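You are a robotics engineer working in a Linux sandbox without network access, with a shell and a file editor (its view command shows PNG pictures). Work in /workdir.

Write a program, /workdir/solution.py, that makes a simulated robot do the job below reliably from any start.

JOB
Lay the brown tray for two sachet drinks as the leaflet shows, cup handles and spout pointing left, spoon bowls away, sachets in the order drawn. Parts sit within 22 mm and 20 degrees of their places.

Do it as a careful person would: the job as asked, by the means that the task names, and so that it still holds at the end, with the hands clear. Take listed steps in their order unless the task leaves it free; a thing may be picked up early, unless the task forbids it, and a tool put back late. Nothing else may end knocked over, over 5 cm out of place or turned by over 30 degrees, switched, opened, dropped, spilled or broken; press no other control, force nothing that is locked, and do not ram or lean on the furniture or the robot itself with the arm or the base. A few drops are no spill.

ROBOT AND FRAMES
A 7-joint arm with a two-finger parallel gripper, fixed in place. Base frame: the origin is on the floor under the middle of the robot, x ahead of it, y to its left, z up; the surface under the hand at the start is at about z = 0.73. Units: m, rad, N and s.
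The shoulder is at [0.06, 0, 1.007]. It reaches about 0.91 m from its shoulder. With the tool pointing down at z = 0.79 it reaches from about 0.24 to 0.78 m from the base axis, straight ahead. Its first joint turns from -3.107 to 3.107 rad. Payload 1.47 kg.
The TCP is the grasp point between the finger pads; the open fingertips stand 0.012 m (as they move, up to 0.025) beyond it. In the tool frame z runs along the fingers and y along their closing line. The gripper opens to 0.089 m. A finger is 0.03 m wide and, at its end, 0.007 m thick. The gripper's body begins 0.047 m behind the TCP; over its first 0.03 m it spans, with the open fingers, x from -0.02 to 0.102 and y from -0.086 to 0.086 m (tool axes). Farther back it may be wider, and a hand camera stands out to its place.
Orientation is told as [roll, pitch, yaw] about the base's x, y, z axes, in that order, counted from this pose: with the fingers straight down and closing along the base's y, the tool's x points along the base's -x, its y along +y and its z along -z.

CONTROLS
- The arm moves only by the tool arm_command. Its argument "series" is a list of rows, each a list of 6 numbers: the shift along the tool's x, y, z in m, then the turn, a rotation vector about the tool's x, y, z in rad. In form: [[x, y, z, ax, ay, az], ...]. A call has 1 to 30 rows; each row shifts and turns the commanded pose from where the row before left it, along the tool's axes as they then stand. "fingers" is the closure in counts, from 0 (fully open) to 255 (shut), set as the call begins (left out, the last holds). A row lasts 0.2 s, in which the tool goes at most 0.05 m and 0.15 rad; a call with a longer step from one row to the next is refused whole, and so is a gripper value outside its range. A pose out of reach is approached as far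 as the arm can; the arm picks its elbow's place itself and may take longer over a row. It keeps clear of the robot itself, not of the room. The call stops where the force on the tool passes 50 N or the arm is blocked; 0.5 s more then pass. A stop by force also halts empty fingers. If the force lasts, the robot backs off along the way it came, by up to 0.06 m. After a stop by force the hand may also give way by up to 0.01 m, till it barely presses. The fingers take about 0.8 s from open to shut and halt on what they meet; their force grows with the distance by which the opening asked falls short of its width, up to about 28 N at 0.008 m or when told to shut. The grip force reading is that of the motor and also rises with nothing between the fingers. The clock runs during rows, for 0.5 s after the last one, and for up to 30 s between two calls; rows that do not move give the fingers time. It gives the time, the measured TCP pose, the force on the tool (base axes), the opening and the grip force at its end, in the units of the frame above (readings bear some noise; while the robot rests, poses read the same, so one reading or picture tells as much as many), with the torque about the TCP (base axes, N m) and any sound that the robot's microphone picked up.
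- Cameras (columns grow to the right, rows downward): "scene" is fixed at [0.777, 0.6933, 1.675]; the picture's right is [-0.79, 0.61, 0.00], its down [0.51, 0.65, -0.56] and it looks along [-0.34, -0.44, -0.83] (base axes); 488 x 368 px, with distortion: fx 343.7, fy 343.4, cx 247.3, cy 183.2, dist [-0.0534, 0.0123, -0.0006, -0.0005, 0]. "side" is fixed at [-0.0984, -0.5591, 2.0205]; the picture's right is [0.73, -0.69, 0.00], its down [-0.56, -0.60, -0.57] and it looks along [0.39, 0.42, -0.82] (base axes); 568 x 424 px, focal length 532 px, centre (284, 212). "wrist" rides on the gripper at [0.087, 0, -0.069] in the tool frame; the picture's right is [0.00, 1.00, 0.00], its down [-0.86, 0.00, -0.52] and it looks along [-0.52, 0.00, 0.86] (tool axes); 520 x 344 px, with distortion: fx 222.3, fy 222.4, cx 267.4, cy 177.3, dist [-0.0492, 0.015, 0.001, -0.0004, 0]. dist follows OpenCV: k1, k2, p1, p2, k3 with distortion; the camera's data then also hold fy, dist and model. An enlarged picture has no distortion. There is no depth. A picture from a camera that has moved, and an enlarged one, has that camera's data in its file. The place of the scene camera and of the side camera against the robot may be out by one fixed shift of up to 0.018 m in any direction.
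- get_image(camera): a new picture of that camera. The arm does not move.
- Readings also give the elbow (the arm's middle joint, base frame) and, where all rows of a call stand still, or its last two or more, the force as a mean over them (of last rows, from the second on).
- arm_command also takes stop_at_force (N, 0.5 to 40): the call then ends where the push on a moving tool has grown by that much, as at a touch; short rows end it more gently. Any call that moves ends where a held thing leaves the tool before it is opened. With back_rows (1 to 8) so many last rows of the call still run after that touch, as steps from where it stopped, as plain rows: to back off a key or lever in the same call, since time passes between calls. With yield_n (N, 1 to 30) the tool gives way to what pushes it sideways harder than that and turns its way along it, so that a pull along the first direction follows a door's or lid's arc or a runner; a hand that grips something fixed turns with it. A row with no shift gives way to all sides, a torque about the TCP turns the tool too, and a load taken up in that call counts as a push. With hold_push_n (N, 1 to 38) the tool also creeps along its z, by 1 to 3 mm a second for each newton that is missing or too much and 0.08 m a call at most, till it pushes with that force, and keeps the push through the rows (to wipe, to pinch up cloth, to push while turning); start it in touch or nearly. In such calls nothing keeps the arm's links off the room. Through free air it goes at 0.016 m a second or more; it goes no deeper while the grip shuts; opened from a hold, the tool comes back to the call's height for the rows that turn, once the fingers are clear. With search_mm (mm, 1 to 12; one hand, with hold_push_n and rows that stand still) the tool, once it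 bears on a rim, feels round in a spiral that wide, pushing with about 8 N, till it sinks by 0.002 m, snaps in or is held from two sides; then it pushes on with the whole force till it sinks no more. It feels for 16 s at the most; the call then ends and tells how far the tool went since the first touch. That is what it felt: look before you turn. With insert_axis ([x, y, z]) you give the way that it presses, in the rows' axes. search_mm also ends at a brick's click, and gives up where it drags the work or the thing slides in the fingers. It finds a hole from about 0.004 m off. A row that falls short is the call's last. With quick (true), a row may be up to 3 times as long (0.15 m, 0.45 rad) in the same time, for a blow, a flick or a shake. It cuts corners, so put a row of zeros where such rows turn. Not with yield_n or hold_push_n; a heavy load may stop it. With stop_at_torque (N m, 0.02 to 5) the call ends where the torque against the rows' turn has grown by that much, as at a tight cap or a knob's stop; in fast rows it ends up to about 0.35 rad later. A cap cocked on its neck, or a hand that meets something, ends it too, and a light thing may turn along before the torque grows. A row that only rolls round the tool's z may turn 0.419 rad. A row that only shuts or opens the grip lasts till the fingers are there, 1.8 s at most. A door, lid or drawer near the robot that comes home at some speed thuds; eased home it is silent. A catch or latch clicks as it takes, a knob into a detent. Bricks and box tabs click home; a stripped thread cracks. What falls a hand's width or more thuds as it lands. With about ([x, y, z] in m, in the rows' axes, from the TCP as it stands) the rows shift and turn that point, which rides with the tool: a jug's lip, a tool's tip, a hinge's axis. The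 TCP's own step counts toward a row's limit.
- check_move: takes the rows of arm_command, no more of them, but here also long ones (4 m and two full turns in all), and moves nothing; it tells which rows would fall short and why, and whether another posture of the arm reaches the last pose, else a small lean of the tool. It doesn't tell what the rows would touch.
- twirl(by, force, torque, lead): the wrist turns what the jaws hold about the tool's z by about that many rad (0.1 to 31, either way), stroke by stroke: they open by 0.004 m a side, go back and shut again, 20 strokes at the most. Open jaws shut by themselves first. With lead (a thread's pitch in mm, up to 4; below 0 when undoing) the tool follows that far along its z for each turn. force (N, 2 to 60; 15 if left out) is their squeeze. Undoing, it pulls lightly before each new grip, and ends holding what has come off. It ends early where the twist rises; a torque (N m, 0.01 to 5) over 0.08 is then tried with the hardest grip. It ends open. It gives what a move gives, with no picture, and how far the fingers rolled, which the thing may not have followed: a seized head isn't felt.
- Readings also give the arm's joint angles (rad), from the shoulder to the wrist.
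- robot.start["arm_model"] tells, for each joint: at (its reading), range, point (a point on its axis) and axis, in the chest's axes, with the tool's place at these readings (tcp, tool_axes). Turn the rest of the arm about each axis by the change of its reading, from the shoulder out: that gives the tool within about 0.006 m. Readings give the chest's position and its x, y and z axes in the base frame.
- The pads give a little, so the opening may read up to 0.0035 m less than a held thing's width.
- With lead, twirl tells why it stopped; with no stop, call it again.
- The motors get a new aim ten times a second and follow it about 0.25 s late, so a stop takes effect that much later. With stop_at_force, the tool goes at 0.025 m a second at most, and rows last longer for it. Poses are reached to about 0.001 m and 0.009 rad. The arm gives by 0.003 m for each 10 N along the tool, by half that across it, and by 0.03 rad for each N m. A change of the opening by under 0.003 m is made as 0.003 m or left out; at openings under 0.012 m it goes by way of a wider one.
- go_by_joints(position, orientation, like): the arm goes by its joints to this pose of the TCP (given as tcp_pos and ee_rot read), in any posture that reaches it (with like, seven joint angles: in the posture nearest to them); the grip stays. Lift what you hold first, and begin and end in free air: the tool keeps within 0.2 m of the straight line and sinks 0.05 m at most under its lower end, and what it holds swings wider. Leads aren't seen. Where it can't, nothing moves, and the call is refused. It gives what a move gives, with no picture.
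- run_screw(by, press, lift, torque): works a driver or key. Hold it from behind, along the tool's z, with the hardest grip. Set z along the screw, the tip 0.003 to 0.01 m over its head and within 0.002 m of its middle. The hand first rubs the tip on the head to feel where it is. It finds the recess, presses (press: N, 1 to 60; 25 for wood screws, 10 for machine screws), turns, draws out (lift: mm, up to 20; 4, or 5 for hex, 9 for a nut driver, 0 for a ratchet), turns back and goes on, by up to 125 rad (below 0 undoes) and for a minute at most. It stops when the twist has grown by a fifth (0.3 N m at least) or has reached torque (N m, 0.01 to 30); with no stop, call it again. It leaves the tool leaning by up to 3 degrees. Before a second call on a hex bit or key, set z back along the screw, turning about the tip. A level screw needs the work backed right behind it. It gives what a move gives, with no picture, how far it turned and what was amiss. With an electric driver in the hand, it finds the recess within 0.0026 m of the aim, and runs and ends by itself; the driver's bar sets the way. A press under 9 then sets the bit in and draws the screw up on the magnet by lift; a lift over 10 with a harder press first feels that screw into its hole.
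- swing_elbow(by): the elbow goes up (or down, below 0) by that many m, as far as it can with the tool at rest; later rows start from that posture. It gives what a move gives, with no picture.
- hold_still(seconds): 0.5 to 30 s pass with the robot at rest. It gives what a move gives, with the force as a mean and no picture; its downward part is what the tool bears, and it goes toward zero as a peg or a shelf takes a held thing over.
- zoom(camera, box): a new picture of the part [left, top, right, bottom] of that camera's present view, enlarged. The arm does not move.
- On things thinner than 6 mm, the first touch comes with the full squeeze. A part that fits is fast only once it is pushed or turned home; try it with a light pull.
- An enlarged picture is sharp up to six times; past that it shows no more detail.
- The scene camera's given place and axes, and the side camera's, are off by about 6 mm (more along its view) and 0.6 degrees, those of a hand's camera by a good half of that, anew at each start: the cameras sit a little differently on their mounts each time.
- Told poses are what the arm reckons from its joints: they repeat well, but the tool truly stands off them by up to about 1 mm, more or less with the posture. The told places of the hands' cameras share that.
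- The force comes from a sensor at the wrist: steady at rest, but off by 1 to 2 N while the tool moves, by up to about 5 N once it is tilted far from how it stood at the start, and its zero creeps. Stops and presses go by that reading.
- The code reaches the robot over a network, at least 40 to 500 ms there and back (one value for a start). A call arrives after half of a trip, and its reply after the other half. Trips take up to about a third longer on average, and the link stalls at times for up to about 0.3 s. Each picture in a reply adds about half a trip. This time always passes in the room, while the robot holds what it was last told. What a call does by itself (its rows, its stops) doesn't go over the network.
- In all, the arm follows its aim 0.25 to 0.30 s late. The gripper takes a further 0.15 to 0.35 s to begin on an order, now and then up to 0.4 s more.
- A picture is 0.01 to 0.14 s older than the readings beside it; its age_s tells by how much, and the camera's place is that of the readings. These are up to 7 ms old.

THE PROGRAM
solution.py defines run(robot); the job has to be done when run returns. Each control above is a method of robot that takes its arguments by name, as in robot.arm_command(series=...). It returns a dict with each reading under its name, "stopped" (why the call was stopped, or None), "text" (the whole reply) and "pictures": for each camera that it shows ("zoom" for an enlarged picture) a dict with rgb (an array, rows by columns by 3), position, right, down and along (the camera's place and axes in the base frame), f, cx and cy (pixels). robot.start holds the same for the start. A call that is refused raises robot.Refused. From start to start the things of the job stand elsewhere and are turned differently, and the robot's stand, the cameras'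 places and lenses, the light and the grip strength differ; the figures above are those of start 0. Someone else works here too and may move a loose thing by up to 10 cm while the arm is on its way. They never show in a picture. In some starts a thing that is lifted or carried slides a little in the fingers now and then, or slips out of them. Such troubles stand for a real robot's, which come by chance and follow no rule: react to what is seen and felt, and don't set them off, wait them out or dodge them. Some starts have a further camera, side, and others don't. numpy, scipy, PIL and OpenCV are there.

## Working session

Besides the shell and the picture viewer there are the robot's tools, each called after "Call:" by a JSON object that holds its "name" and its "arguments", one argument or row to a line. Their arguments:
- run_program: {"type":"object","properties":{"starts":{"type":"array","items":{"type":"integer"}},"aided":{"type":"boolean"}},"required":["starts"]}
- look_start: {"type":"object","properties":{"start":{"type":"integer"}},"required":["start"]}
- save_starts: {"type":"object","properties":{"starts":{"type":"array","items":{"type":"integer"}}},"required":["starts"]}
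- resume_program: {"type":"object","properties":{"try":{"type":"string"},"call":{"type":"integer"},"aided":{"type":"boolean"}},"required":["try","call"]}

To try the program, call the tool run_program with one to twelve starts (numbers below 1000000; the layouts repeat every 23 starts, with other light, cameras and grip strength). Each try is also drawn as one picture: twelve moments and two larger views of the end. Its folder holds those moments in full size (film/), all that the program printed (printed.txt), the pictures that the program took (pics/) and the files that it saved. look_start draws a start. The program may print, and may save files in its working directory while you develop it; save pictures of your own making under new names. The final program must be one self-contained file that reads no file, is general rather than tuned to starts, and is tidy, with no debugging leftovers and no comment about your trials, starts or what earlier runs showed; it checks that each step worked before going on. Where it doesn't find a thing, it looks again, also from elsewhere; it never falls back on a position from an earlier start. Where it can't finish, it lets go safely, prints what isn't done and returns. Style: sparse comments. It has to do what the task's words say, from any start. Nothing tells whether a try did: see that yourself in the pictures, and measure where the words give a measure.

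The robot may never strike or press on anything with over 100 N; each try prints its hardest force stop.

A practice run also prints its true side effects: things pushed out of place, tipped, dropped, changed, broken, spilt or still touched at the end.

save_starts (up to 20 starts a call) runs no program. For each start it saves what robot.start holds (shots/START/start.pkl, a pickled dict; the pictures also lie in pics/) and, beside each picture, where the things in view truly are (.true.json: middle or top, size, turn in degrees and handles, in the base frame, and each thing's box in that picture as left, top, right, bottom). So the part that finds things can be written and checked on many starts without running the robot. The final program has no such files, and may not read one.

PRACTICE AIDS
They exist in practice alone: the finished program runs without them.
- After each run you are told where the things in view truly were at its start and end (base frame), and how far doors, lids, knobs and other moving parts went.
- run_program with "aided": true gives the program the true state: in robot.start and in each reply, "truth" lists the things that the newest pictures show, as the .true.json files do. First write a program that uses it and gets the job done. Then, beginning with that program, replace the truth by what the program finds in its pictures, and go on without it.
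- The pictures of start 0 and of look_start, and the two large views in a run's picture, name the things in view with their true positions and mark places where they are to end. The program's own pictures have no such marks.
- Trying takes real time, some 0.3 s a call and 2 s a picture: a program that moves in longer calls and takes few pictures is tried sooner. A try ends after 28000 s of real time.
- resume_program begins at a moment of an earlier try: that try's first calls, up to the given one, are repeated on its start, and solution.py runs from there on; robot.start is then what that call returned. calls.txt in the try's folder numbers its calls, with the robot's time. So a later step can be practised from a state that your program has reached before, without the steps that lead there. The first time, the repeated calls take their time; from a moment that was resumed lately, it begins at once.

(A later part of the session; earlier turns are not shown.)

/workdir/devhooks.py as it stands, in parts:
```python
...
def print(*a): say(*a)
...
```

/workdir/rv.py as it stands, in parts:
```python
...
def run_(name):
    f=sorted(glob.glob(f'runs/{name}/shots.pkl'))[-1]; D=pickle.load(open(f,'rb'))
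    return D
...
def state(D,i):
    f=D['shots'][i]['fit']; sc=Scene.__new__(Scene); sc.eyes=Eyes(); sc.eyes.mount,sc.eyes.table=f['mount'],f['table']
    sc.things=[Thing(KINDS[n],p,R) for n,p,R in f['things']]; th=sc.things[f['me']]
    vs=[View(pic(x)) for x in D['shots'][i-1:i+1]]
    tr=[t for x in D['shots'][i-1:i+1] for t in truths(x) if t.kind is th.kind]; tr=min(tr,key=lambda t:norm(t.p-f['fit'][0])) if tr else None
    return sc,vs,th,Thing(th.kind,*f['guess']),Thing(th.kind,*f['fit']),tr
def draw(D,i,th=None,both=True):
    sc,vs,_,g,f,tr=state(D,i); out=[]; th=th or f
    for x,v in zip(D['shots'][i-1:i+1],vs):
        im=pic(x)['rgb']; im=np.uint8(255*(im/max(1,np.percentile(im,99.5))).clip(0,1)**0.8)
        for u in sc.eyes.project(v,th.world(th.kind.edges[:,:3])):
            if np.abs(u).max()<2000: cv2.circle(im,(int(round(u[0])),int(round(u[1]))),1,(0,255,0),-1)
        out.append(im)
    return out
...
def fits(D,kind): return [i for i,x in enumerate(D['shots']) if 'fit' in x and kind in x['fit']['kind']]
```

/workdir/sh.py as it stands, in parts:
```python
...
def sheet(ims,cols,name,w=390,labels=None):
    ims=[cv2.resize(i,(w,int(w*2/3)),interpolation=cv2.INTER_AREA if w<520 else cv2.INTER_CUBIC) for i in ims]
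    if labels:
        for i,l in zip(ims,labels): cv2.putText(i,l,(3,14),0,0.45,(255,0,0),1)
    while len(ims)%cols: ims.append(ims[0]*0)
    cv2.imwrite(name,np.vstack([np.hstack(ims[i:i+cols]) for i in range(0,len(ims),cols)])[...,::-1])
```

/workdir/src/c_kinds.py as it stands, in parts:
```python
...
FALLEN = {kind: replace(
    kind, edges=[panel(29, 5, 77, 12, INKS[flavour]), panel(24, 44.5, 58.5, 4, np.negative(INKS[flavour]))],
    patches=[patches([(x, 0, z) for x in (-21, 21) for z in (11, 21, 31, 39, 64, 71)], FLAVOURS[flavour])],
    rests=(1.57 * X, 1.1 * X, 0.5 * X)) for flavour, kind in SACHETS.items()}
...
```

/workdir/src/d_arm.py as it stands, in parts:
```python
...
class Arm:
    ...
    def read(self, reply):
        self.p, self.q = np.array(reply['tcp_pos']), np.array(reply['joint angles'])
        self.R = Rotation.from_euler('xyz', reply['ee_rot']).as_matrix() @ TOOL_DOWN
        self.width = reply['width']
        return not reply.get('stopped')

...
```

Call:
{"name": "run_program", "arguments": {
  "starts": [430,431,433,434],
  "aided": true
}}

```text
start 430: the program ran to its end; ended at 1473 s after 703 calls; force stops 0; side effects: none; picture: runs/037_start430/film.png
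truly, at the start (base frame, m): serving tray middle [0.42, -0.06, 0.74], turned -90.0 degrees; saucer middle [0.341, 0.273, 0.739], turned -90.0 degrees; cup middle [0.563, 0.241, 0.76], turned 4.0 degrees; spoon middle [0.516, 0.374, 0.809], turned -177.0 degrees; saucer middle [0.306, -0.39, 0.739], turned -95.0 degrees; cup middle [0.479, -0.364, 0.76], turned 25.0 degrees; spoon middle [0.525, 0.393, 0.809], turned 120.0 degrees; sachet rack middle [0.516, -0.511, 0.746], turned 11.0 degrees; orange sachet middle [0.646, -0.375, 0.775], turned -90.0 degrees; lemon sachet middle [0.582, -0.375, 0.775], turned -90.0 degrees; berry sachet middle [0.614, -0.375, 0.775], turned -90.0 degrees; hot water pot middle [0.737, 0.263, 0.776], turned 137.0 degrees; pot lid middle [0.303, 0.479, 0.743], turned 90.0 degrees; sugar bowl middle [0.661, -0.534, 0.757], turned -109.0 degrees; sugar lid middle [0.382, -0.553, 0.743], turned 54.0 degrees; spoon pot middle [0.534, 0.378, 0.78], turned -111.0 degrees
truly, at the end (base frame, m): serving tray middle [0.421, -0.06, 0.74], turned -90.0 degrees; saucer middle [0.361, 0.077, 0.744], turned 164.0 degrees; cup middle [0.367, 0.09, 0.77], turned 89.0 degrees; spoon middle [0.38, -0.236, 0.742], turned 0.0 degrees; saucer middle [0.364, -0.132, 0.744], turned -6.0 degrees; cup middle [0.365, -0.125, 0.77], turned 88.0 degrees; spoon middle [0.376, -0.024, 0.742], turned -1.0 degrees; sachet rack middle [0.508, 0.079, 0.751], turned 0.0 degrees; orange sachet middle [0.508, 0.11, 0.78], turned 0.0 degrees; lemon sachet middle [0.507, 0.081, 0.78], turned -180.0 degrees; berry sachet middle [0.366, -0.131, 0.811], turned -28.0 degrees; hot water pot middle [0.513, -0.111, 0.781], turned -90.0 degrees; pot lid middle [0.514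, -0.106, 0.834], turned 15.0 degrees; sugar bowl middle [0.516, -0.229, 0.762], turned -108.0 degrees; sugar lid middle [0.516, -0.228, 0.797], turned 84.0 degrees; spoon pot middle [0.534, 0.379, 0.78], turned -110.0 degrees
truly, parts that move: light switch rocker turns from -7 (shut) to 7 (open) degrees: 7 at the start, 7 to 7 on the way, 7 at the end
DROP[144] lemon sachet 5 at [ 500. -376.  735.] tilt 90
lemon sachet: its way was barred
   end lemon sachet [  79.8 -457.8   -5. ] yaw 90 tilt 0 False
lemon sachet: its way was barred
DROP[171] berry sachet 13 at [ 366. -131.  811.] tilt 53
berry sachet: no way to move it
berry sachet: no way to move it
berry sachet: no way to move it
Not finished: not laid: berry sachet
t 1472 calls 703 pics 244 cpu 343 real 973

start 431: the program ran to its end; ended at 1199 s after 634 calls; force stops 0; side effects: none; picture: runs/037_start431/film.png
truly, at the start (base frame, m): serving tray middle [0.47, 0.09, 0.74], turned -90.0 degrees; saucer middle [0.349, 0.414, 0.739], turned -91.0 degrees; cup middle [0.555, 0.391, 0.76], turned -8.0 degrees; spoon middle [0.529, 0.535, 0.809], turned -127.0 degrees; saucer middle [0.322, -0.269, 0.739], turned 52.0 degrees; cup middle [0.508, -0.237, 0.76], turned 13.0 degrees; spoon middle [0.52, 0.554, 0.809], turned 170.0 degrees; sachet rack middle [0.596, -0.367, 0.746], turned -115.0 degrees; orange sachet middle [0.696, -0.225, 0.775], turned -90.0 degrees; lemon sachet middle [0.632, -0.225, 0.775], turned -90.0 degrees; berry sachet middle [0.664, -0.225, 0.775], turned -90.0 degrees; hot water pot middle [0.735, 0.421, 0.776], turned -79.0 degrees; pot lid middle [0.317, 0.591, 0.743], turned 83.0 degrees; sugar bowl middle [0.722, -0.37, 0.757], turned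 130.0 degrees; sugar lid middle [0.394, -0.443, 0.743], turned -173.0 degrees; spoon pot middle [0.537, 0.551, 0.78], turned -61.0 degrees
truly, at the end (base frame, m): serving tray middle [0.47, 0.09, 0.74], turned -90.0 degrees; saucer middle [0.405, 0.231, 0.744], turned 120.0 degrees; cup middle [0.407, 0.247, 0.77], turned 91.0 degrees; spoon middle [0.427, -0.082, 0.742], turned -5.0 degrees; saucer middle [0.401, 0.025, 0.744], turned 84.0 degrees; cup middle [0.403, 0.033, 0.771], turned 78.0 degrees; spoon middle [0.422, 0.133, 0.742], turned 4.0 degrees; sachet rack middle [0.547, 0.239, 0.751], turned 1.0 degrees; orange sachet middle [0.547, 0.271, 0.78], turned 0.0 degrees; lemon sachet middle [0.546, 0.24, 0.78], turned -179.0 degrees; berry sachet middle [0.548, 0.206, 0.78], turned -178.0 degrees; hot water pot middle [0.564, 0.046, 0.781], turned -89.0 degrees; pot lid middle [0.564, 0.05, 0.834], turned 23.0 degrees; sugar bowl middle [0.566, -0.077, 0.762], turned 146.0 degrees; sugar lid middle [0.567, -0.076, 0.797], turned -128.0 degrees; leaflet middle [0.795, 0.075, 0.863], turned -89.0 degrees
truly, parts that move: light switch rocker turns from -7 (shut) to 7 (open) degrees: 7 at the start, 7 to 7 on the way, 7 at the end
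DROP[144] lemon sachet 11 at [396.   8. 803.] tilt 87
   end lemon sachet [  84.9 -462.4   -5. ] yaw 88 tilt 0 False
DROP[163] berry sachet 17 at [482.  70. 752.] tilt 69
berry sachet: the fingers met something
   end berry sachet [ 149.8 -430.5   -5. ] yaw 88 tilt 0 False
The tray is laid.
t 1198 calls 634 pics 212 cpu 115 real 641

start 433: the program ran to its end; ended at 1292 s after 662 calls; force stops 0; side effects: none; picture: runs/037_start433/film.png
truly, at the start (base frame, m): serving tray middle [0.42, -0.16, 0.74], turned -90.0 degrees; saucer middle [0.305, 0.325, 0.739], turned 179.0 degrees; cup middle [0.479, 0.144, 0.76], turned -25.0 degrees; spoon middle [0.467, 0.264, 0.809], turned -157.0 degrees; saucer middle [0.277, -0.511, 0.739], turned -22.0 degrees; cup middle [0.479, -0.464, 0.76], turned 25.0 degrees; spoon middle [0.469, 0.285, 0.809], turned 140.0 degrees; sachet rack middle [0.465, -0.603, 0.746], turned -86.0 degrees; orange sachet middle [0.646, -0.475, 0.775], turned -90.0 degrees; lemon sachet middle [0.582, -0.475, 0.775], turned -90.0 degrees; berry sachet middle [0.614, -0.475, 0.775], turned -90.0 degrees; hot water pot middle [0.672, 0.234, 0.776], turned 138.0 degrees; pot lid middle [0.556, 0.402, 0.743], turned -84.0 degrees; sugar bowl middle [0.639, -0.557, 0.757], turned -88.0 degrees; sugar lid middle [0.294, -0.666, 0.743], turned -86.0 degrees; leaflet middle [0.746, -0.134, 0.863], turned -98.0 degrees
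truly, at the end (base frame, m): serving tray middle [0.42, -0.16, 0.74], turned -90.0 degrees; saucer middle [0.36, -0.017, 0.744], turned 134.0 degrees; cup middle [0.363, -0.001, 0.77], turned 89.0 degrees; spoon middle [0.376, -0.333, 0.742], turned 0.0 degrees; saucer middle [0.359, -0.226, 0.744], turned 98.0 degrees; cup middle [0.36, -0.216, 0.77], turned 90.0 degrees; spoon middle [0.375, -0.122, 0.742], turned 0.0 degrees; sachet rack middle [0.508, -0.012, 0.751], turned -1.0 degrees; orange sachet middle [0.508, 0.02, 0.78], turned 180.0 degrees; lemon sachet middle [0.508, -0.014, 0.78], turned -1.0 degrees; berry sachet middle [0.518, -0.427, 0.735], turned -81.0 degrees; hot water pot middle [0.51, -0.205, 0.781], turned -90.0 degrees; pot lid middle [0.51, -0.199, 0.834], turned -159.0 degrees; sugar bowl middle [0.516, -0.327, 0.762], turned -58.0 degrees; sugar lid middle [0.516, -0.326, 0.797], turned -41.0 degrees; leaflet middle [0.746, -0.134, 0.863], turned -98.0 degrees
DROP[150] berry sachet 3 at [ 518. -427.  735.] tilt 90
berry sachet: the fingers met something
berry sachet: the fingers met something
berry sachet: the fingers met something
berry sachet: the fingers met something
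berry sachet: the fingers met something
berry sachet: the fingers met something
berry sachet: the fingers met something
berry sachet: the fingers met something
berry sachet: the fingers met something
berry sachet: the fingers met something
berry sachet: the fingers met something
Not finished: not laid: berry sachet
t 1292 calls 662 pics 223 cpu 262 real 805

start 434: the program ran to its end; ended at 1590 s after 884 calls; force stops 0; side effects: none; picture: runs/037_start434/film.png
truly, at the start (base frame, m): serving tray middle [0.42, 0.04, 0.74], turned -90.0 degrees; saucer middle [0.302, 0.365, 0.739], turned -86.0 degrees; cup middle [0.487, 0.35, 0.76], turned -21.0 degrees; spoon middle [0.487, 0.493, 0.809], turned -168.0 degrees; saucer middle [0.281, -0.329, 0.739], turned -170.0 degrees; cup middle [0.453, -0.266, 0.76], turned 12.0 degrees; spoon middle [0.492, 0.513, 0.809], turned 130.0 degrees; sachet rack middle [0.531, -0.426, 0.746], turned -111.0 degrees; orange sachet middle [0.646, -0.275, 0.775], turned -90.0 degrees; lemon sachet middle [0.582, -0.275, 0.775], turned -90.0 degrees; berry sachet middle [0.614, -0.275, 0.775], turned -90.0 degrees; hot water pot middle [0.665, 0.379, 0.776], turned -66.0 degrees; pot lid middle [0.345, 0.514, 0.744], turned -76.0 degrees; sugar bowl middle [0.65, -0.429, 0.757], turned -173.0 degrees; sugar lid middle [0.366, -0.48, 0.743], turned 59.0 degrees; spoon pot middle [0.503, 0.5, 0.78], turned -102.0 degrees
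truly, at the end (base frame, m): serving tray middle [0.42, 0.04, 0.74], turned -90.0 degrees; saucer middle [0.361, 0.177, 0.744], turned 168.0 degrees; cup middle [0.365, 0.193, 0.77], turned 88.0 degrees; spoon middle [0.395, -0.16, 0.742], turned 0.0 degrees; saucer middle [0.359, -0.036, 0.744], turned -162.0 degrees; cup middle [0.361, -0.027, 0.77], turned 98.0 degrees; spoon middle [0.376, 0.077, 0.742], turned 0.0 degrees; sachet rack middle [0.508, 0.185, 0.751], turned 1.0 degrees; orange sachet middle [0.508, 0.216, 0.78], turned 0.0 degrees; lemon sachet middle [0.464, -0.101, 0.75], turned 172.0 degrees; berry sachet middle [0.437, -0.105, 0.748], turned 16.0 degrees; hot water pot middle [0.51, -0.008, 0.781], turned -90.0 degrees; pot lid middle [0.51, -0.003, 0.834], turned -137.0 degrees; sugar bowl middle [0.516, -0.13, 0.762], turned -159.0 degrees; sugar lid middle [0.516, -0.129, 0.797], turned 105.0 degrees; spoon pot middle [0.503, 0.503, 0.78], turned -99.0 degrees
truly, parts that move: light switch rocker turns from -7 (shut) to 7 (open) degrees: 7 at the start, 7 to 7 on the way, 7 at the end
left cup: it has been moved
DROP[151] lemon sachet 6 at [ 476. -110.  767.] tilt 90
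lemon sachet: the lemon sachet is nowhere to be seen
DROP[184] berry sachet 11 at [ 400. -101.  765.] tilt 45
berry sachet: it slipped in the fingers
berry sachet: the grip missed
berry sachet: the berry sachet is nowhere to be seen
right spoon: the fingers met something
right spoon: the fingers met something
right spoon: the fingers met something
right spoon: the fingers met something
right spoon: the fingers met something
right spoon: the fingers met something
right spoon: the fingers met something
right spoon: the fingers met something
right spoon: the fingers met something
right spoon: the fingers met something
right spoon: the fingers met something
Not finished: not laid: right spoon, lemon sachet, berry sachet
t 1589 calls 884 pics 333 cpu 269 real 923
```

```bash
cd /workdir; sed -n '/DROP/,$p' runs/037_start433/log.txt | grep -E "fit.*sachet|plan\[|shut|stopped" | sed -e 's/  */ /g' | cut -c1-150 | head -16; cat > /tmp/v.py <<'EOF'
exec(open('rv.py').read())
D=run_('037_start433'); i=fits(D,'berry')[3]; ims=[]
def dr(D,i):
    sc,vs,th,g,f,tr=state(D,i); f.kind=FALLEN[f.kind]; return draw(D,i,f)
ims+=dr(D,i)
D=run_('037_start430'); ims+=dr(D,fits(D,'berry')[3]); print([(i,p['call']) for i,p in enumerate(D['plans'])][-40:])
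sheet(ims,2,'pics/m1.png',520)
EOF
python3 /tmp/v.py;  sed -n '/DROP.*berry/,$p' runs/037_start430/log.txt | grep -E "no way" | head -1
```

```text
 774 #472 fit[154] berry sachet 0.59 at [ 559.8 -418.5 735.5] moved [ 26. -15.2 5.5] yaw -80 tilt 90 cpu 4.0
 774 #472 plan[15] tilt 22 open 22 cost 0.4 skew 0.0 h 0.90 cpu 0.2
 774 #472 plan[16] tilt 50 open 75 cost 3.2 skew 0.0 h 0.88 cpu 0.2
 792 #476 stopped stopped in row 16: the force on the tool changed by as much as was asked; the commanded po w 75.7
 805 #485 fit[158] berry sachet 0.73 at [ 558.5 -419.7 735.5] moved [-1.3 -1.2 0. ] yaw -81 tilt 90 err [40.5 7.3 5.5] yaw -0 truetilt 90 cpu 4.0
 805 #485 plan[18] tilt 22 open 22 cost 0.4 skew 0.0 h 0.90 cpu 0.2
 805 #485 plan[19] tilt 38 open 75 cost 3.1 skew 0.0 h 1.00 cpu 1.9
 823 #489 stopped stopped in row 15: the force on the tool changed by as much as was asked; the commanded po w 75.1
 836 #498 fit[162] berry sachet 0.73 at [ 558.7 -419.6 735.5] moved [0.2 0.2 0. ] yaw -81 tilt 90 err [40.7 7.4 5.5] yaw 0 truetilt 90 cpu 3.8
 836 #498 plan[21] tilt 22 open 22 cost 0.4 skew 0.0 h 0.90 cpu 0.2
 836 #498 plan[22] tilt 38 open 75 cost 3.1 skew 0.0 h 0.88 cpu 6.5
 858 #502 stopped stopped in row 15: the force on the tool changed by as much as was asked; the commanded po w 75.7
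 870 #511 fit[166] berry sachet 0.72 at [ 558.4 -420.4 735.5] moved [-0.3 -0.8 0. ] yaw -81 tilt 90 err [40.4 6.6 5.5] yaw -0 truetilt 90 cpu 3.7
 870 #511 plan[24] tilt 22 open 22 cost 0.4 skew 0.0 h 0.90 cpu 0.2
 870 #511 plan[25] tilt 65 open 75 cost 3.3 skew 0.0 h 0.93 cpu 13.4
 900 #515 stopped stopped in row 14: the force on the tool changed by as much as was asked; the commanded po w 75.7
[(46, 639), (47, 639), (48, 639), (49, 639), (50, 639), (51, 639), (52, 639), (53, 639), (54, 639), (55, 639), (56, 639), (57, 639), (58, 639), (59, 639), (60, 639), (61, 639), (62, 639), (63, 639), (64, 639), (65, 639), (66, 647), (67, 647), (68, 647), (69, 647), (70, 647), (71, 647), (72, 647), (73, 647), (74, 647), (75, 647), (76, 647), (77, 647), (78, 647), (79, 647), (80, 647), (81, 647), (82, 647), (83, 647), (84, 647), (85, 647)]
1133 #571 berry sachet: no way to move it
```

View /workdir/pics/m1.png

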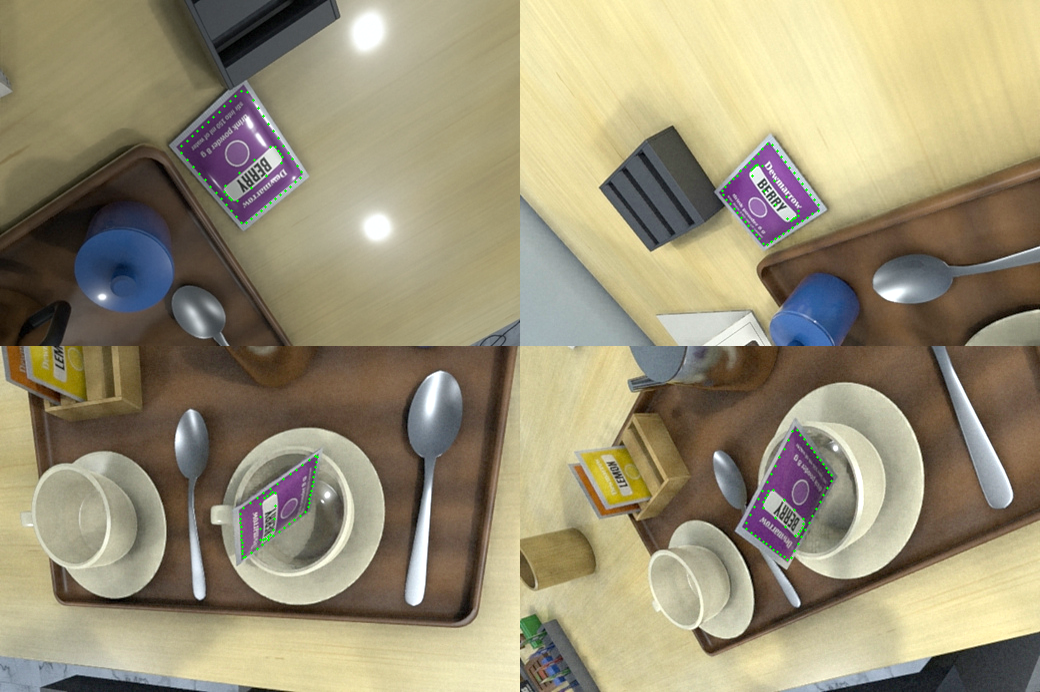

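```bash
cd /workdir && ls && cat mk.sh && wc -l src/*.py && ls runs | tail -10
```

```text
__pycache__
colstat.py
core.py
data
devhooks.py
diag.py
diag2.py
diag3.py
drop_test.py
drops.py
dry.py
ed.py
ev_close.py
exp_head.py
exp_sachet.py
gather.py
geo.py
geo2.py
good_v4.py
lg.sh
lib0.py
lib1.py
mk.sh
mk_truth.sh
mkcases.py
mkd.sh
mont.py
o1.txt
o2.txt
offplan.py
pdiag.py
pics
plan.py
rplan.py
runs
rv.py
sh.py
shots
showg.py
side.py
solution.py
src
src_v1
src_v2
src_v3
src_v4
st.py
start0
stats.py
stats.txt
t1.py
t_cal.py
t_sp.py
t_sv.py
t_sv2.py
t_tune.py
tcase.py
tdiag.py
tneg.py
tplan.py
truthjob.py
truthlib.py
vt.py
cd /workdir
cat src/a_base.py src/b_shapes.py src/c_looks.py src/c_kinds.py src/d_arm.py src/e_eyes.py src/f_plan.py src/g_scene.py src/h_job.py > solution.py
if [ "$1" = dev ]; then cat truthlib.py devhooks.py >> solution.py; fi
python3 -m py_compile solution.py; wc -l solution.py
  117 src/a_base.py
  156 src/b_shapes.py
  148 src/c_kinds.py
   44 src/c_looks.py
  117 src/d_arm.py
  120 src/e_eyes.py
   91 src/f_plan.py
  222 src/g_scene.py
  206 src/h_job.py
 1221 total
034_start413
035_start413
036_start430
036_start431
036_start432
036_start500
037_start430
037_start431
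037_start433
037_start434
```

```bash
cd /workdir && sh mk.sh && sed -n 1,480p solution.py
```

```text
1221 solution.py
"""Lays the drinks tray for two as the leaflet shows it, finding every part with the wrist camera."""
import itertools
from contextlib import suppress
from dataclasses import dataclass, field, replace

import cv2
import numpy as np
from scipy.optimize import least_squares
from scipy.spatial.transform import Rotation

PI = np.pi
X, Y, UP = np.eye(3)
TABLE = 0.73
TRAY_FLOOR = TABLE + 0.005
HOVER = TABLE + 0.14
OPEN, EMPTY = 0.0888, 0.002
TOOL_DOWN = np.diag([-1.0, 1.0, -1.0])


class Trouble(Exception):
    """A step did not work; the part is looked for and tried again."""


def turn(v):
    return Rotation.from_rotvec(v).as_matrix()


def rotvec(R):
    return Rotation.from_matrix(R).as_rotvec()


def rz(a):
    return turn(np.multiply.outer(a, UP))


def norm(v):
    return np.linalg.norm(v, axis=-1)


def unit(v):
    return v / norm(v)[..., None]


def heading(a):
    return np.stack([np.cos(a), np.sin(a), np.zeros_like(a)], axis=-1)


def azimuth(v):
    return np.arctan2(v[1], v[0])


def wrap(a, period=2 * PI):
    return (a + period / 2) % period - period / 2


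def around(n):
    return np.arange(n) * 2 * PI / n


def tip(angle, towards):
    """The turn that leans a downward direction by `angle` to a heading."""
    return turn(-np.multiply.outer(angle, heading(towards + PI / 2)))


def tool(camera_side, tilt=0.0, towards=0.0):
    """Tool axes: the camera at heading `camera_side`, the fingers leaning by `tilt` to heading `towards`."""
    return tip(tilt, towards) @ rz(camera_side + PI) @ TOOL_DOWN


def tip_reach(width):
    """How far the fingertips stand beyond the TCP at this opening."""
    return np.sqrt(0.055 ** 2 - (width / 2 - 0.009) ** 2) - 0.030


class Kinematics:
    def __init__(self, start):
        model, chest = start['arm_model'], np.array(start['chest position'])
        self.at = np.array(model['at'])
        self.point, self.axis = np.array(model['point']) + chest, unit(np.array(model['axis']))
        self.tcp = np.array(model['tcp']) + chest
        self.axes = Rotation.from_matrix(np.array(model['tool_axes']).T).as_matrix()
        self.cross = np.cross(np.eye(3), self.axis[:, None, :])
        self.shoulder = self.point[1]

    def forward(self, q):
        """For many postures: TCP, tool axes, and a point on and the direction of each joint's axis."""
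        d = (q - self.at)[..., None, None]
        steps = np.eye(3) + np.sin(d) * self.cross + (1 - np.cos(d)) * (self.cross @ self.cross)
        R, t = np.tile(np.eye(3), (len(q), 1, 1)), 0.0
        points, axes = np.empty((2, len(q), 7, 3))
        for i in range(7):
            points[:, i], axes[:, i] = R @ self.point[i] + t, R @ self.axis[i]
            R = R @ steps[:, i]
            t = points[:, i] - R @ self.point[i]
        return R @ self.tcp + t, R @ self.axes, points, axes

    def inverse(self, p, R):
        """Postures for many poses, and which poses are well within reach.

        The elbow stays up, and swings aside only where the last joint would come too near its stop.
        """
        low, high = [-2.4, -1.0, -1.0, 0.5, -2.9, 0.12, -99], [2.4, 1.9, 1.0, 3.0, 2.9, 2.9, 99]
        wrist = p - 0.25 * R[:, :, 2] - self.shoulder
        q = np.tile([0, 0.2, 0, 1.8, 0, 1.2, 0], (len(p), 1))
        q[:, 0] = np.arctan2(wrist[:, 1], wrist[:, 0])
        x = np.einsum('nij,ni->nj', self.forward(q)[1], R[:, :, 0])
        q[:, 6] = np.arctan2(x[:, 1], x[:, 0])
        for free, rounds in (([0, 1, 3, 4, 5, 6], 20), ([0, 1, 2, 3, 4, 5], 10)):
            for _ in range(rounds):
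                p_now, R_now, points, axes = self.forward(q)
                miss = np.hstack([p - p_now, 0.3 * rotvec(R @ R_now.transpose(0, 2, 1))])
                J = np.concatenate([np.cross(axes, p_now[:, None] - points), 0.3 * axes], axis=2)[:, free]
                step = np.linalg.solve(J @ J.transpose(0, 2, 1) + 2e-4 * np.eye(6), J @ miss[..., None])[..., 0]
                q[:, free] += step / np.maximum(1, np.abs(step).max(axis=1, keepdims=True) / 0.35)
                q = np.clip(q, low, high)
            q[:, 6] = np.clip(wrap(q[:, 6]), -2.95, 2.95)
        return q, norm(miss) < 5e-4


# Shapes: what the hand must keep clear of

@dataclass
class Solid:
    middle: np.ndarray
    half: np.ndarray
    round: bool = False
    lean: float = 0.0

    def distance(self, points):
        v = points @ turn(self.lean * Y) - self.middle
        d = np.abs(v) - self.half
        if self.round:
            d = np.stack([norm(v[..., :2]) - self.half[0], d[..., 2]], axis=-1)
        return norm(np.maximum(d, 0)) + np.minimum(d.max(axis=-1), 0)

    def balls(self, pad=0.0):
        """Rows of x, y, z, radius that fill the solid."""
        r = self.half.min()
        steps = [np.linspace(r - h, h - r, min(5, int(np.ceil(h / r - 0.01)))) for h in self.half]
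        return np.array([[*(self.middle + at), r + pad] for at in itertools.product(*steps)])


def block(*sides, **options):
    """A box from its sides in mm; a single number stands for minus to plus that much."""
    ends = np.array([s if isinstance(s, tuple) else (-s, s) for s in sides]) / 1000
    return Solid(ends.mean(axis=1), (ends[:, 1] - ends[:, 0]) / 2, **options)


def drum(radius, bottom, top):
    return block(radius, radius, (bottom, top), round=True)


FINGERTIP = np.vstack([block(15, (0, 7), (-18, 0)).balls(), block(15, (0, 12), (-40, -18)).balls()])
FINGER = np.vstack([block(15, (0, 20), (-60, -40)).balls(0.002), block(15, (8, 34), (-78, -54)).balls(0.002)])
KNUCKLE = block(15, (31, 57), (-64, -38)).balls(0.002)
PALM = np.vstack([s.balls(0.004) for s in (
    block(22, 54, (-100, -47)), block(37, 54, (-170, -96)), block(45, 45, (-300, -170)),
    block((72, 113), 17, (-100, -60)), block((30, 95), 17, (-145, -100)), block((-56, -20), 20, (-140, -85)))])
TIPS = 2 * len(FINGERTIP)


def hand(width):
    """Balls that cover the hand in the tool's frame, those of the fingertips first."""
    shift = [0, width / 2, tip_reach(width), 0]
    moving = FINGERTIP + shift, FINGER + shift, KNUCKLE + [0, 0.33 * width, -0.28 * width, 0]
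    return np.vstack([balls * [1, side, 1, 1] for balls in moving for side in (1, -1)] + [PALM])


def posed(balls, p, R):
    """The balls at each of many poses."""
    centres = balls[..., :3] @ R.transpose(0, 2, 1) + p[:, None]
    return np.concatenate([centres, np.broadcast_to(balls[..., 3:], centres[..., :1].shape)], axis=-1)


def clearance(balls, things, held=None):
    """For each set of balls, the gap to the table and the things; the fingertips may touch the grip of `held`."""
    centres, radii = balls[..., :3], balls[..., 3]
    gaps = np.minimum(0.04, centres[..., 2] - radii - TABLE + 0.006)
    for thing in things:
        near = np.nonzero(((centres - thing.p) ** 2).sum(axis=-1) < (thing.kind.extent + 0.04 + radii) ** 2)
        local = thing.local(centres[near])
        for i, solid in enumerate(thing.kind.solids):
            gap = solid.distance(local) - radii[near]
            if thing is held and i == 0:
                gap[near[1] < TIPS] = np.inf
            gaps[near] = np.minimum(gaps[near], gap)
    return gaps.min(axis=-1)


@dataclass
class Grip:
    """A pose of the tool in a part's frame; the fingers slide in from `back` and draw the part out by `pull`.

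    While the part is held well, the opening reads at most `give` less than its width.
    """
    p: np.ndarray
    R: np.ndarray
    opening: float
    width: float
    cost: float
    back: tuple = (0, 0, 0)
    pull: tuple = (0, 0, 0)
    skew: float = 0.0
    give: float = 0.007

    @property
    def release(self):
        return min(self.opening, self.width + 0.012)

    def holds(self, width):
        return width > max(EMPTY, self.width - self.give)

    def above(self, level, part):
        """The same grip, a little higher if the fingertips would dig into the ground."""
        x, y, z = part.R[2] @ self.R
        lowest = part.world(self.p)[2] + tip_reach(self.width) * z - 0.015 * abs(x) - (self.width / 2 + 0.007) * abs(y)
        return replace(self, p=self.p + np.clip(level - lowest, 0, 0.008) * part.R[2])


def pinches(closings, opening, width, low, radius=0.0, tilts=(0, 12, 22, 32, 42, 52, -15, -30), cost=0.0, pull=0.01):
    """Grips on upright faces `radius` from the middle, closing along given headings, with the tips down to `low`."""
    grips = []
    for closing, side, tilt in itertools.product(np.radians(closings), (PI / 2, -PI / 2), np.radians(tilts)):
        R = tool(closing + side, tilt, closing + side)
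        pad = radius * heading(closing) + (low + 0.015 * (abs(np.sin(tilt)) + np.cos(tilt))) * UP
        grips.append(Grip(pad - (tip_reach(width) - 0.015) * R[:, 2], R, opening, width,
                          cost + max(tilt, -2.5 * tilt), pull=pull * UP))
    return grips


def saucer_grips():
    """One finger slides in under the rim from the side, the other lies on it."""
    grips = []
    for way, side, (tilt, cost) in itertools.product(around(24), (PI / 2, -PI / 2), ((0.87, 0), (0.75, 0.6))):
        R = tool(way + side, tilt, way)
        up = np.sin(tilt) * UP + np.cos(tilt) * heading(way)
        depth = (0.013 - 0.007 * np.sin(tilt)) / np.cos(tilt)
        p = 0.0145 * UP - 0.0725 * heading(way) + (depth - tip_reach(0.016)) * R[:, 2] + 0.008 * up
        grips.append(Grip(p, R, 0.016, 0.006, cost, back=-0.025 * heading(way) + 0.001 * UP, give=0.0026))
    return grips


def spoon_grips():
    """Across the bowl, from beyond its tip; a little askew only where the arm reaches no other way."""
    grips = []
    for slope, side, skew in itertools.product(np.radians([50, 35, 65, 80, 95, 110, 15]), (PI, 0), (0, 0.15, -0.15, 0.28, -0.28)):
        R = tool(side, slope, PI) @ turn(skew * X)
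        p = 0.006 * np.array([-np.cos(slope), 0, np.sin(slope)]) - (tip_reach(0.038) - 0.009) * R[:, 2]
        grips.append(Grip(p, R, 0.05, 0.038, abs(slope - 0.87) + 0.6 * (side == 0) + 20 * abs(skew),
                          back=-0.03 * R[:, 2], pull=(0.03, 0, 0), skew=skew))
    return (grips + ground_grips(-UP, Y, 0.011, [(x, 0, -4) for x in (-80, -60, -105)], (0, 20, -20), 8)
            + ground_grips(UP, Y, 0.011, [(x, 0, 11) for x in (-65, -80)], (0, 20, -20, -35, -50), 8))


def ground_grips(down, across, width, corners, tilts, cost):
    """For a flat thing fallen on its side `down`: the fingers close `across` it, their lowest corner on the ground."""
    grips = []
    for corner, tilt, y in itertools.product(corners, np.radians(tilts), (across, -across)):
        z = turn(tilt * across) @ down
        x = np.cross(y, z)
        p = np.array(corner) / 1000 - tip_reach(width) * z - 0.015 * np.sign(round(x @ down, 3)) * x
        grips.append(Grip(p, np.column_stack([x, y, z]), min(OPEN, width + 0.01), width, cost + abs(tilt) / 2,
                          back=-0.02 * z, pull=-0.02 * down, give=0.004 + 0.3 * width))
    return grips


def sachet_grips():
    grips = pinches([90], 0.022, 0.006, 0.054, tilts=(0, 12, 22, 32, -12, -24), pull=0.032)
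    for face in (1, -1):
        for z in (64, 48, 30, 14):
            grips += ground_grips(face * Y, face * X, 0.065, [(0, 7 * face, z)], (-65, -50, -38, -20, 0, 20, 40), 4 - z / 50)
        grips += ground_grips(face * Y, UP, 0.082, [(x, 7 * face, 41) for x in (-20, 0, 20)], (-40, -20, 0, 20, 40), 4)
    return grips


# Looks: what the camera should see. A colour is (log green, log blue/green, log red/green), less that of the table.

def edges(points, normals, contrast, signed=True, drop=0):
    """Rows of edge tests: a point in mm, the way out of the thing, and weights for the colour step into it.

    Where the wall below an edge has the thing's own colour and faces the camera, the outline lies `drop` mm lower.
    """
    points = np.array(points, float)
    rest = np.tile([*contrast, signed, drop / 1000], (len(points), 1))
    return np.hstack([points / 1000, np.broadcast_to(unit(np.array(normals, float)), points.shape), rest])


def circle(radius, z, n=8):
    return radius * heading(around(n) + 0.1) + z * UP


def ring(radius, z, contrast, n=32, **options):
    return edges(circle(radius, z, n), circle(1, 0, n), contrast, **options)


def sides(start, end, n, across, contrast, **options):
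    """A straight edge and its mirror image across the axis `across`."""
    points = np.linspace(start, end, n)
    return np.vstack([edges(points, across, contrast, **options),
                      edges(points * (1 - 2 * across), -across, contrast, **options)])


def oblong(x, y, z, n, contrast, **options):
    return np.vstack([sides((x, -0.85 * y, z), (x, 0.85 * y, z), n, X, contrast, **options),
                      sides((-0.85 * x, y, z), (0.85 * x, y, z), n, Y, contrast, **options)])


def panel(x, bottom, top, n, contrast):
    """The outline of an upright oblong."""
    return np.vstack([sides((x, 0, bottom + 3), (x, 0, top - 3), n, X, contrast),
                      edges(np.linspace((3 - x, 0, top), (x - 3, 0, top), n), UP, contrast),
                      edges(np.linspace((3 - x, 0, bottom), (x - 3, 0, bottom), n), -UP, contrast)])


def patches(points, colour):
    """Rows of colour tests: a point in mm, the colour expected there and its spread."""
    return np.hstack([np.array(points) / 1000, np.tile(np.ravel(colour), (len(points), 1))])


# The things of the job. A thing's frame sits in the middle of its foot, a spoon's in the middle of its bowl.

@dataclass(eq=False)
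class Kind:
    """`turns` counts the headings that look alike, `seats` tells how high it stands on or in other kinds,
    `rests` in about which attitudes it may end after a fall, and `lies` how high and how it lies on flat ground."""
    name: str
    turns: int
    solids: list
    edges: list
    patches: list
    grips: list = ()
    yaws: tuple = (0,)
    seats: dict = field(default_factory=dict)
    sag: float = 0.0
    gaps: tuple = (0.0035, 0.0018, 0.001)
    rests: tuple = ((0, 0, 0),)
    lies: tuple = ((0, np.eye(3)),)

    def __post_init__(self):
        self.edges, self.patches = np.float32(np.vstack(self.edges)), np.float32(np.vstack(self.patches))
        self.extent = max(norm(np.abs(s.middle) + s.half) for s in self.solids)
        self.middle = self.edges[:, :3].mean(axis=0)
        self.radius = norm(self.edges[:, :3] - self.middle).mean()
        if self.grips:
            self.seats[TRAY] = TRAY_FLOOR - TABLE


@dataclass(eq=False)
class Thing:
    kind: Kind
    p: np.ndarray
    R: np.ndarray
    score: float = 0.0
    fallen: bool = False

    @property
    def yaw(self):
        return azimuth(self.R[:, 0])

    def world(self, points):
        return np.asarray(points) @ self.R.T + self.p

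    def local(self, points):
        return (points - self.p) @ self.R

    def offset(self, other):
        """How far it would have to move, and to turn about the vertical, to stand like another."""
        return norm(other.p - self.p), wrap(other.yaw - self.yaw, 2 * PI / self.kind.turns) * (self.kind.turns != ROUND)

    def near(self, other, distance, angle):
        shift, twist = self.offset(other)
        return shift < distance and abs(twist) < angle

    def covers(self, points):
        """Whether points lie over or under the first solid."""
        solid = self.kind.solids[0]
        flat = (points - self.p) @ rz(self.yaw) * [1, 1, 0]
        return solid.distance(flat + solid.middle[2] * UP) < 0


ROUND = 24
HALF_TURN = around(24)[:12]
SPOON_HANDLE, LEAFLET_LEAN = 0.145, 0.47
KNOB_GRIPS = pinches(range(0, 180, 15), 0.036, 0.015, 0.0135)

CHINA, PAPER = ((0.15, 0.16, -0.06), (0.9, 0.13, 0.08)), ((0.2, 0.28, -0.08), (0.9, 0.13, 0.08))
STEEL, BLACK = ((-0.5, 0.34, -0.13), (1.1, 0.17, 0.1)), ((-1.25, 0.34, -0.11), (0.7, 0.2, 0.12))
BLUE, DEEP_BLUE = ((-0.35, 0.78, -0.48), (0.6, 0.33, 0.3)), ((-1.5, 0.75, -0.35), (0.8, 0.33, 0.35))
WOOD, BROWN = ((-0.2, -0.08, 0.08), (1.0, 0.16, 0.09)), ((-0.8, 0.12, 0.1), (0.7, 0.3, 0.22))
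GLOOM = ((-2.4, 0.1, 0.0), (1.1, 0.6, 0.4))
FLAVOURS = {'orange': ((-0.6, -0.7, 0.5), (1.2, 0.6, 0.3)), 'lemon': ((-0.2, -1.1, 0.08), (1.2, 0.75, 0.2)),
            'berry': ((-1.2, 0.8, 0.42), (1.2, 0.55, 0.35))}
INKS = {'orange': (0, -3, 4), 'lemon': (0, -3, 0), 'berry': (0, 2, 5)}
PALER, GREYER, BLUER, DARKER = (6, 14, -14), (0, 7, -12), (0, 4, -4), (-5, 0, 0)

TRAY = Kind(
    'tray', 2, [block(146, 226, (-9, -6)), block((-146, -137), 225, (0, 20)), block((137, 146), 225, (0, 20)),
                block(145, (-226, -217), (0, 20)), block(145, (217, 226), (0, 20))],
    [oblong(142.5, 222.5, 18, 16, (-1.5, 0, 10))], [patches(1000 * oblong(134, 214, 10, 4, DARKER)[:, :3], BROWN)],
    yaws=np.linspace(-0.35, 0.35, 13), gaps=(0.007, 0.0045))
LEAFLET = Kind(
    'leaflet', 1, [block((0, 195), 211, (0, 4)), block((0, 40), 211, (0, 298), lean=LEAFLET_LEAN),
                   block((70, 195), 211, (0, 130)), block((125, 165), 211, (0, 255))],
    [edges(np.linspace((0, -200, 0), (0, 200, 0), 20), -X, PALER), sides((5, 210, 10), (65, 210, 128), 10, Y, (4, 6, 0))],
    [patches([(25, y, 50) for y in (-206, -194, -4, 194, 206)] + [(2, y, 4) for y in (-150, -50, 50, 150)], PAPER)],
    yaws=np.linspace(-0.42, 0.42, 15), gaps=(0.007, 0.004, 0.002))
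BEAKER = Kind(
    'spoon beaker', ROUND, [drum(42, 0, 100)], [ring(37, 100, (-6, 0, 0)), ring(41.5, 100, (5, 15, 25), signed=False)],
    [patches(circle(17, 85), GLOOM), patches(circle(39.5, 100), WOOD)])
HOLDER = Kind(
    'sachet holder', 2, [block(37, 50, (0, 32))], [oblong(37, 50, 32, 8, (-3, 5, 0), drop=32)],
    [patches([(x, y, 32) for x in (-34, 34) for y in (-45, -16, 16, 45)] + [(0, -45, 32), (0, 45, 32)], BLACK)],
    yaws=HALF_TURN)
SPOON = Kind(
    'spoon', 1, [drum(15, -7, 1), block(27, 7, (-6, 1)), block((-146, -27), 6, (-5, 6))],
    [edges(circle(1, 0, 30) @ [[29.5, 0, -1.6], [0, 19, 0], [0, 0, 0]], circle(1, 0, 30) * [19, 29.5, 0], GREYER),
     sides((-34, 4, 3), (-43, 3.5, 5), 2, Y, (3, 6, 10), signed=False),
     sides((-52, 3.3, 6), (-130, 7.6, 0), 9, Y, (3, 6, 10), signed=False)],
    [patches(circle(12, 0), STEEL)], spoon_grips(), around(60),
    rests=(-0.1 * Y, -0.65 * Y), lies=((0.01, turn(-0.055 * Y)), (0.003, turn(PI * X))))
SAUCER = Kind(
    'saucer', ROUND, [drum(73, 0, 18)], [ring(73.6, 17.5, PALER, 48)], [patches(circle(62, 14, 12), CHINA)],
    saucer_grips(), sag=0.05)
CUP = Kind(
    'cup', 1, [drum(47, 0, 60), block((45, 75), 8, (14, 56))],
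    [ring(47, 60, PALER), ring(42, 60, (-8, -14, 14), 16), sides((53, 7.5, 55), (70, 7.5, 51), 5, Y, (4, 10, -10))],
    [patches(circle(44.5, 60), CHINA), patches([(56, 0, 56), (62, 0, 56), (68, 0, 54)], CHINA)],
    pinches(range(60, 301, 20), 0.032, 0.007, 0.036, radius=0.0425, tilts=(0, 12, 22)), seats={SAUCER: 0.005})
POT = Kind(
    'pot', 1, [drum(35, 0, 92), block((-72, -33), 5, (18, 86)), block((33, 66), 6, (40, 89))],
    [ring(32.5, 92, GREYER), ring(30, 92, DARKER, 16), sides((-44, 5, 80), (-67, 5, 78), 6, Y, (-2, 6, -8)),
     sides((46, 4, 68), (61, 4, 84), 2, Y, GREYER)],
    [patches(circle(22, 92), STEEL), patches([(-45, 0, 82), (-55, 0, 82), (-66, 0, 80), (-70, 0, 74)], BLACK)],
    pinches(range(45, 136, 15), OPEN, 0.069, 0.062) + pinches(range(45, 136, 15), OPEN, 0.069, 0.073, cost=0.5))
POT_LID = Kind(
    'pot lid', ROUND, [drum(8, 11, 27), drum(34, 0, 10)], [ring(34, 7.3, GREYER), ring(7.5, 27, DARKER, 10)],
    [patches(circle(24, 9), STEEL), patches(circle(3, 27, 3), BLACK)], KNOB_GRIPS, seats={POT: 0.086})
BOWL = Kind(
    'sugar bowl', ROUND, [drum(29, 0, 55)], [ring(29, 55, (0, 3, -6)), ring(25, 55, (-3, 0, 3))],
    [patches(circle(27, 55), BLUE), patches(circle(13, 55), DEEP_BLUE)],
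    pinches(range(0, 180, 15), 0.076, 0.058, 0.026) + pinches(range(0, 180, 15), 0.07, 0.058, 0.039, cost=0.6))
BOWL_LID = Kind(
    'sugar lid', ROUND, [drum(8, 11, 27), drum(29, 0, 10)], [ring(29.1, 7.3, BLUER, 48)],
    [patches(circle(20, 9), BLUE), patches(circle(11, 10, 5), BLUE)], KNOB_GRIPS, seats={BOWL: 0.049})
RACK = Kind(
    'rack', 2, [block(37, 46, (0, 32))],
    [oblong(36.7, 46, 32, 4, (4, 15, 25), signed=False)]
    + [oblong(33.7, 7.1, 32, 4, DARKER) + np.r_[0, y, np.zeros(9)] for y in (-0.032, 0, 0.032)],
    [patches([(x, y, 32) for x in (-24, -8, 8, 24) for y in (-16, 16)], WOOD)],
    pinches([0], OPEN, 0.074, 0.014) + pinches([90], 0.057, 0.052, 0.023, cost=2.5), HALF_TURN)
SACHETS = {flavour: Kind(
    f'{flavour} sachet', 2, [block(33, 4.5, (0, 82))],
    [sides((29, 0, 42), (29, 0, 73), 8, X, ink), edges(np.linspace((-26, 0, 75.5), (26, 0, 75.5), 10), UP, ink)],
    [patches([(x, 0, z) for x in (-26, 26) for z in (45, 55, 65)] + [(-12, 0, 71), (12, 0, 71)], FLAVOURS[flavour])],
    sachet_grips(), HALF_TURN, {HOLDER: 0.004, RACK: 0.004}, lies=((0.005, rz(PI / 2) @ turn(PI / 2 * X)),))
    for flavour, ink in INKS.items()}
# Out of its slot, a sachet shows its whole print and the white label near its top.
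FALLEN = {kind: replace(
    kind, edges=[panel(29, 5, 77, 12, INKS[flavour]), panel(24, 44.5, 58.5, 4, np.negative(INKS[flavour]))],
    patches=[patches([(x, 0, z) for x in (-21, 21) for z in (11, 21, 31, 39, 64, 71)], FLAVOURS[flavour])],
    rests=(1.57 * X, 1.1 * X, 0.5 * X)) for flavour, kind in SACHETS.items()}


def ground(point, things):
    return TRAY_FLOOR if any(t.kind is TRAY and t.covers(point) for t in things) else TABLE


# Motion

class Arm:
    def __init__(self, robot):
        self.robot, self.model = robot, Kinematics(robot.start)
        self.read(robot.start)
        self.trail = [(self.p, self.R)]

    def read(self, reply):
        self.p, self.q = np.array(reply['tcp_pos']), np.array(reply['joint angles'])
        self.R = Rotation.from_euler('xyz', reply['ee_rot']).as_matrix() @ TOOL_DOWN
        self.width = reply['width']
        return not reply.get('stopped')
```

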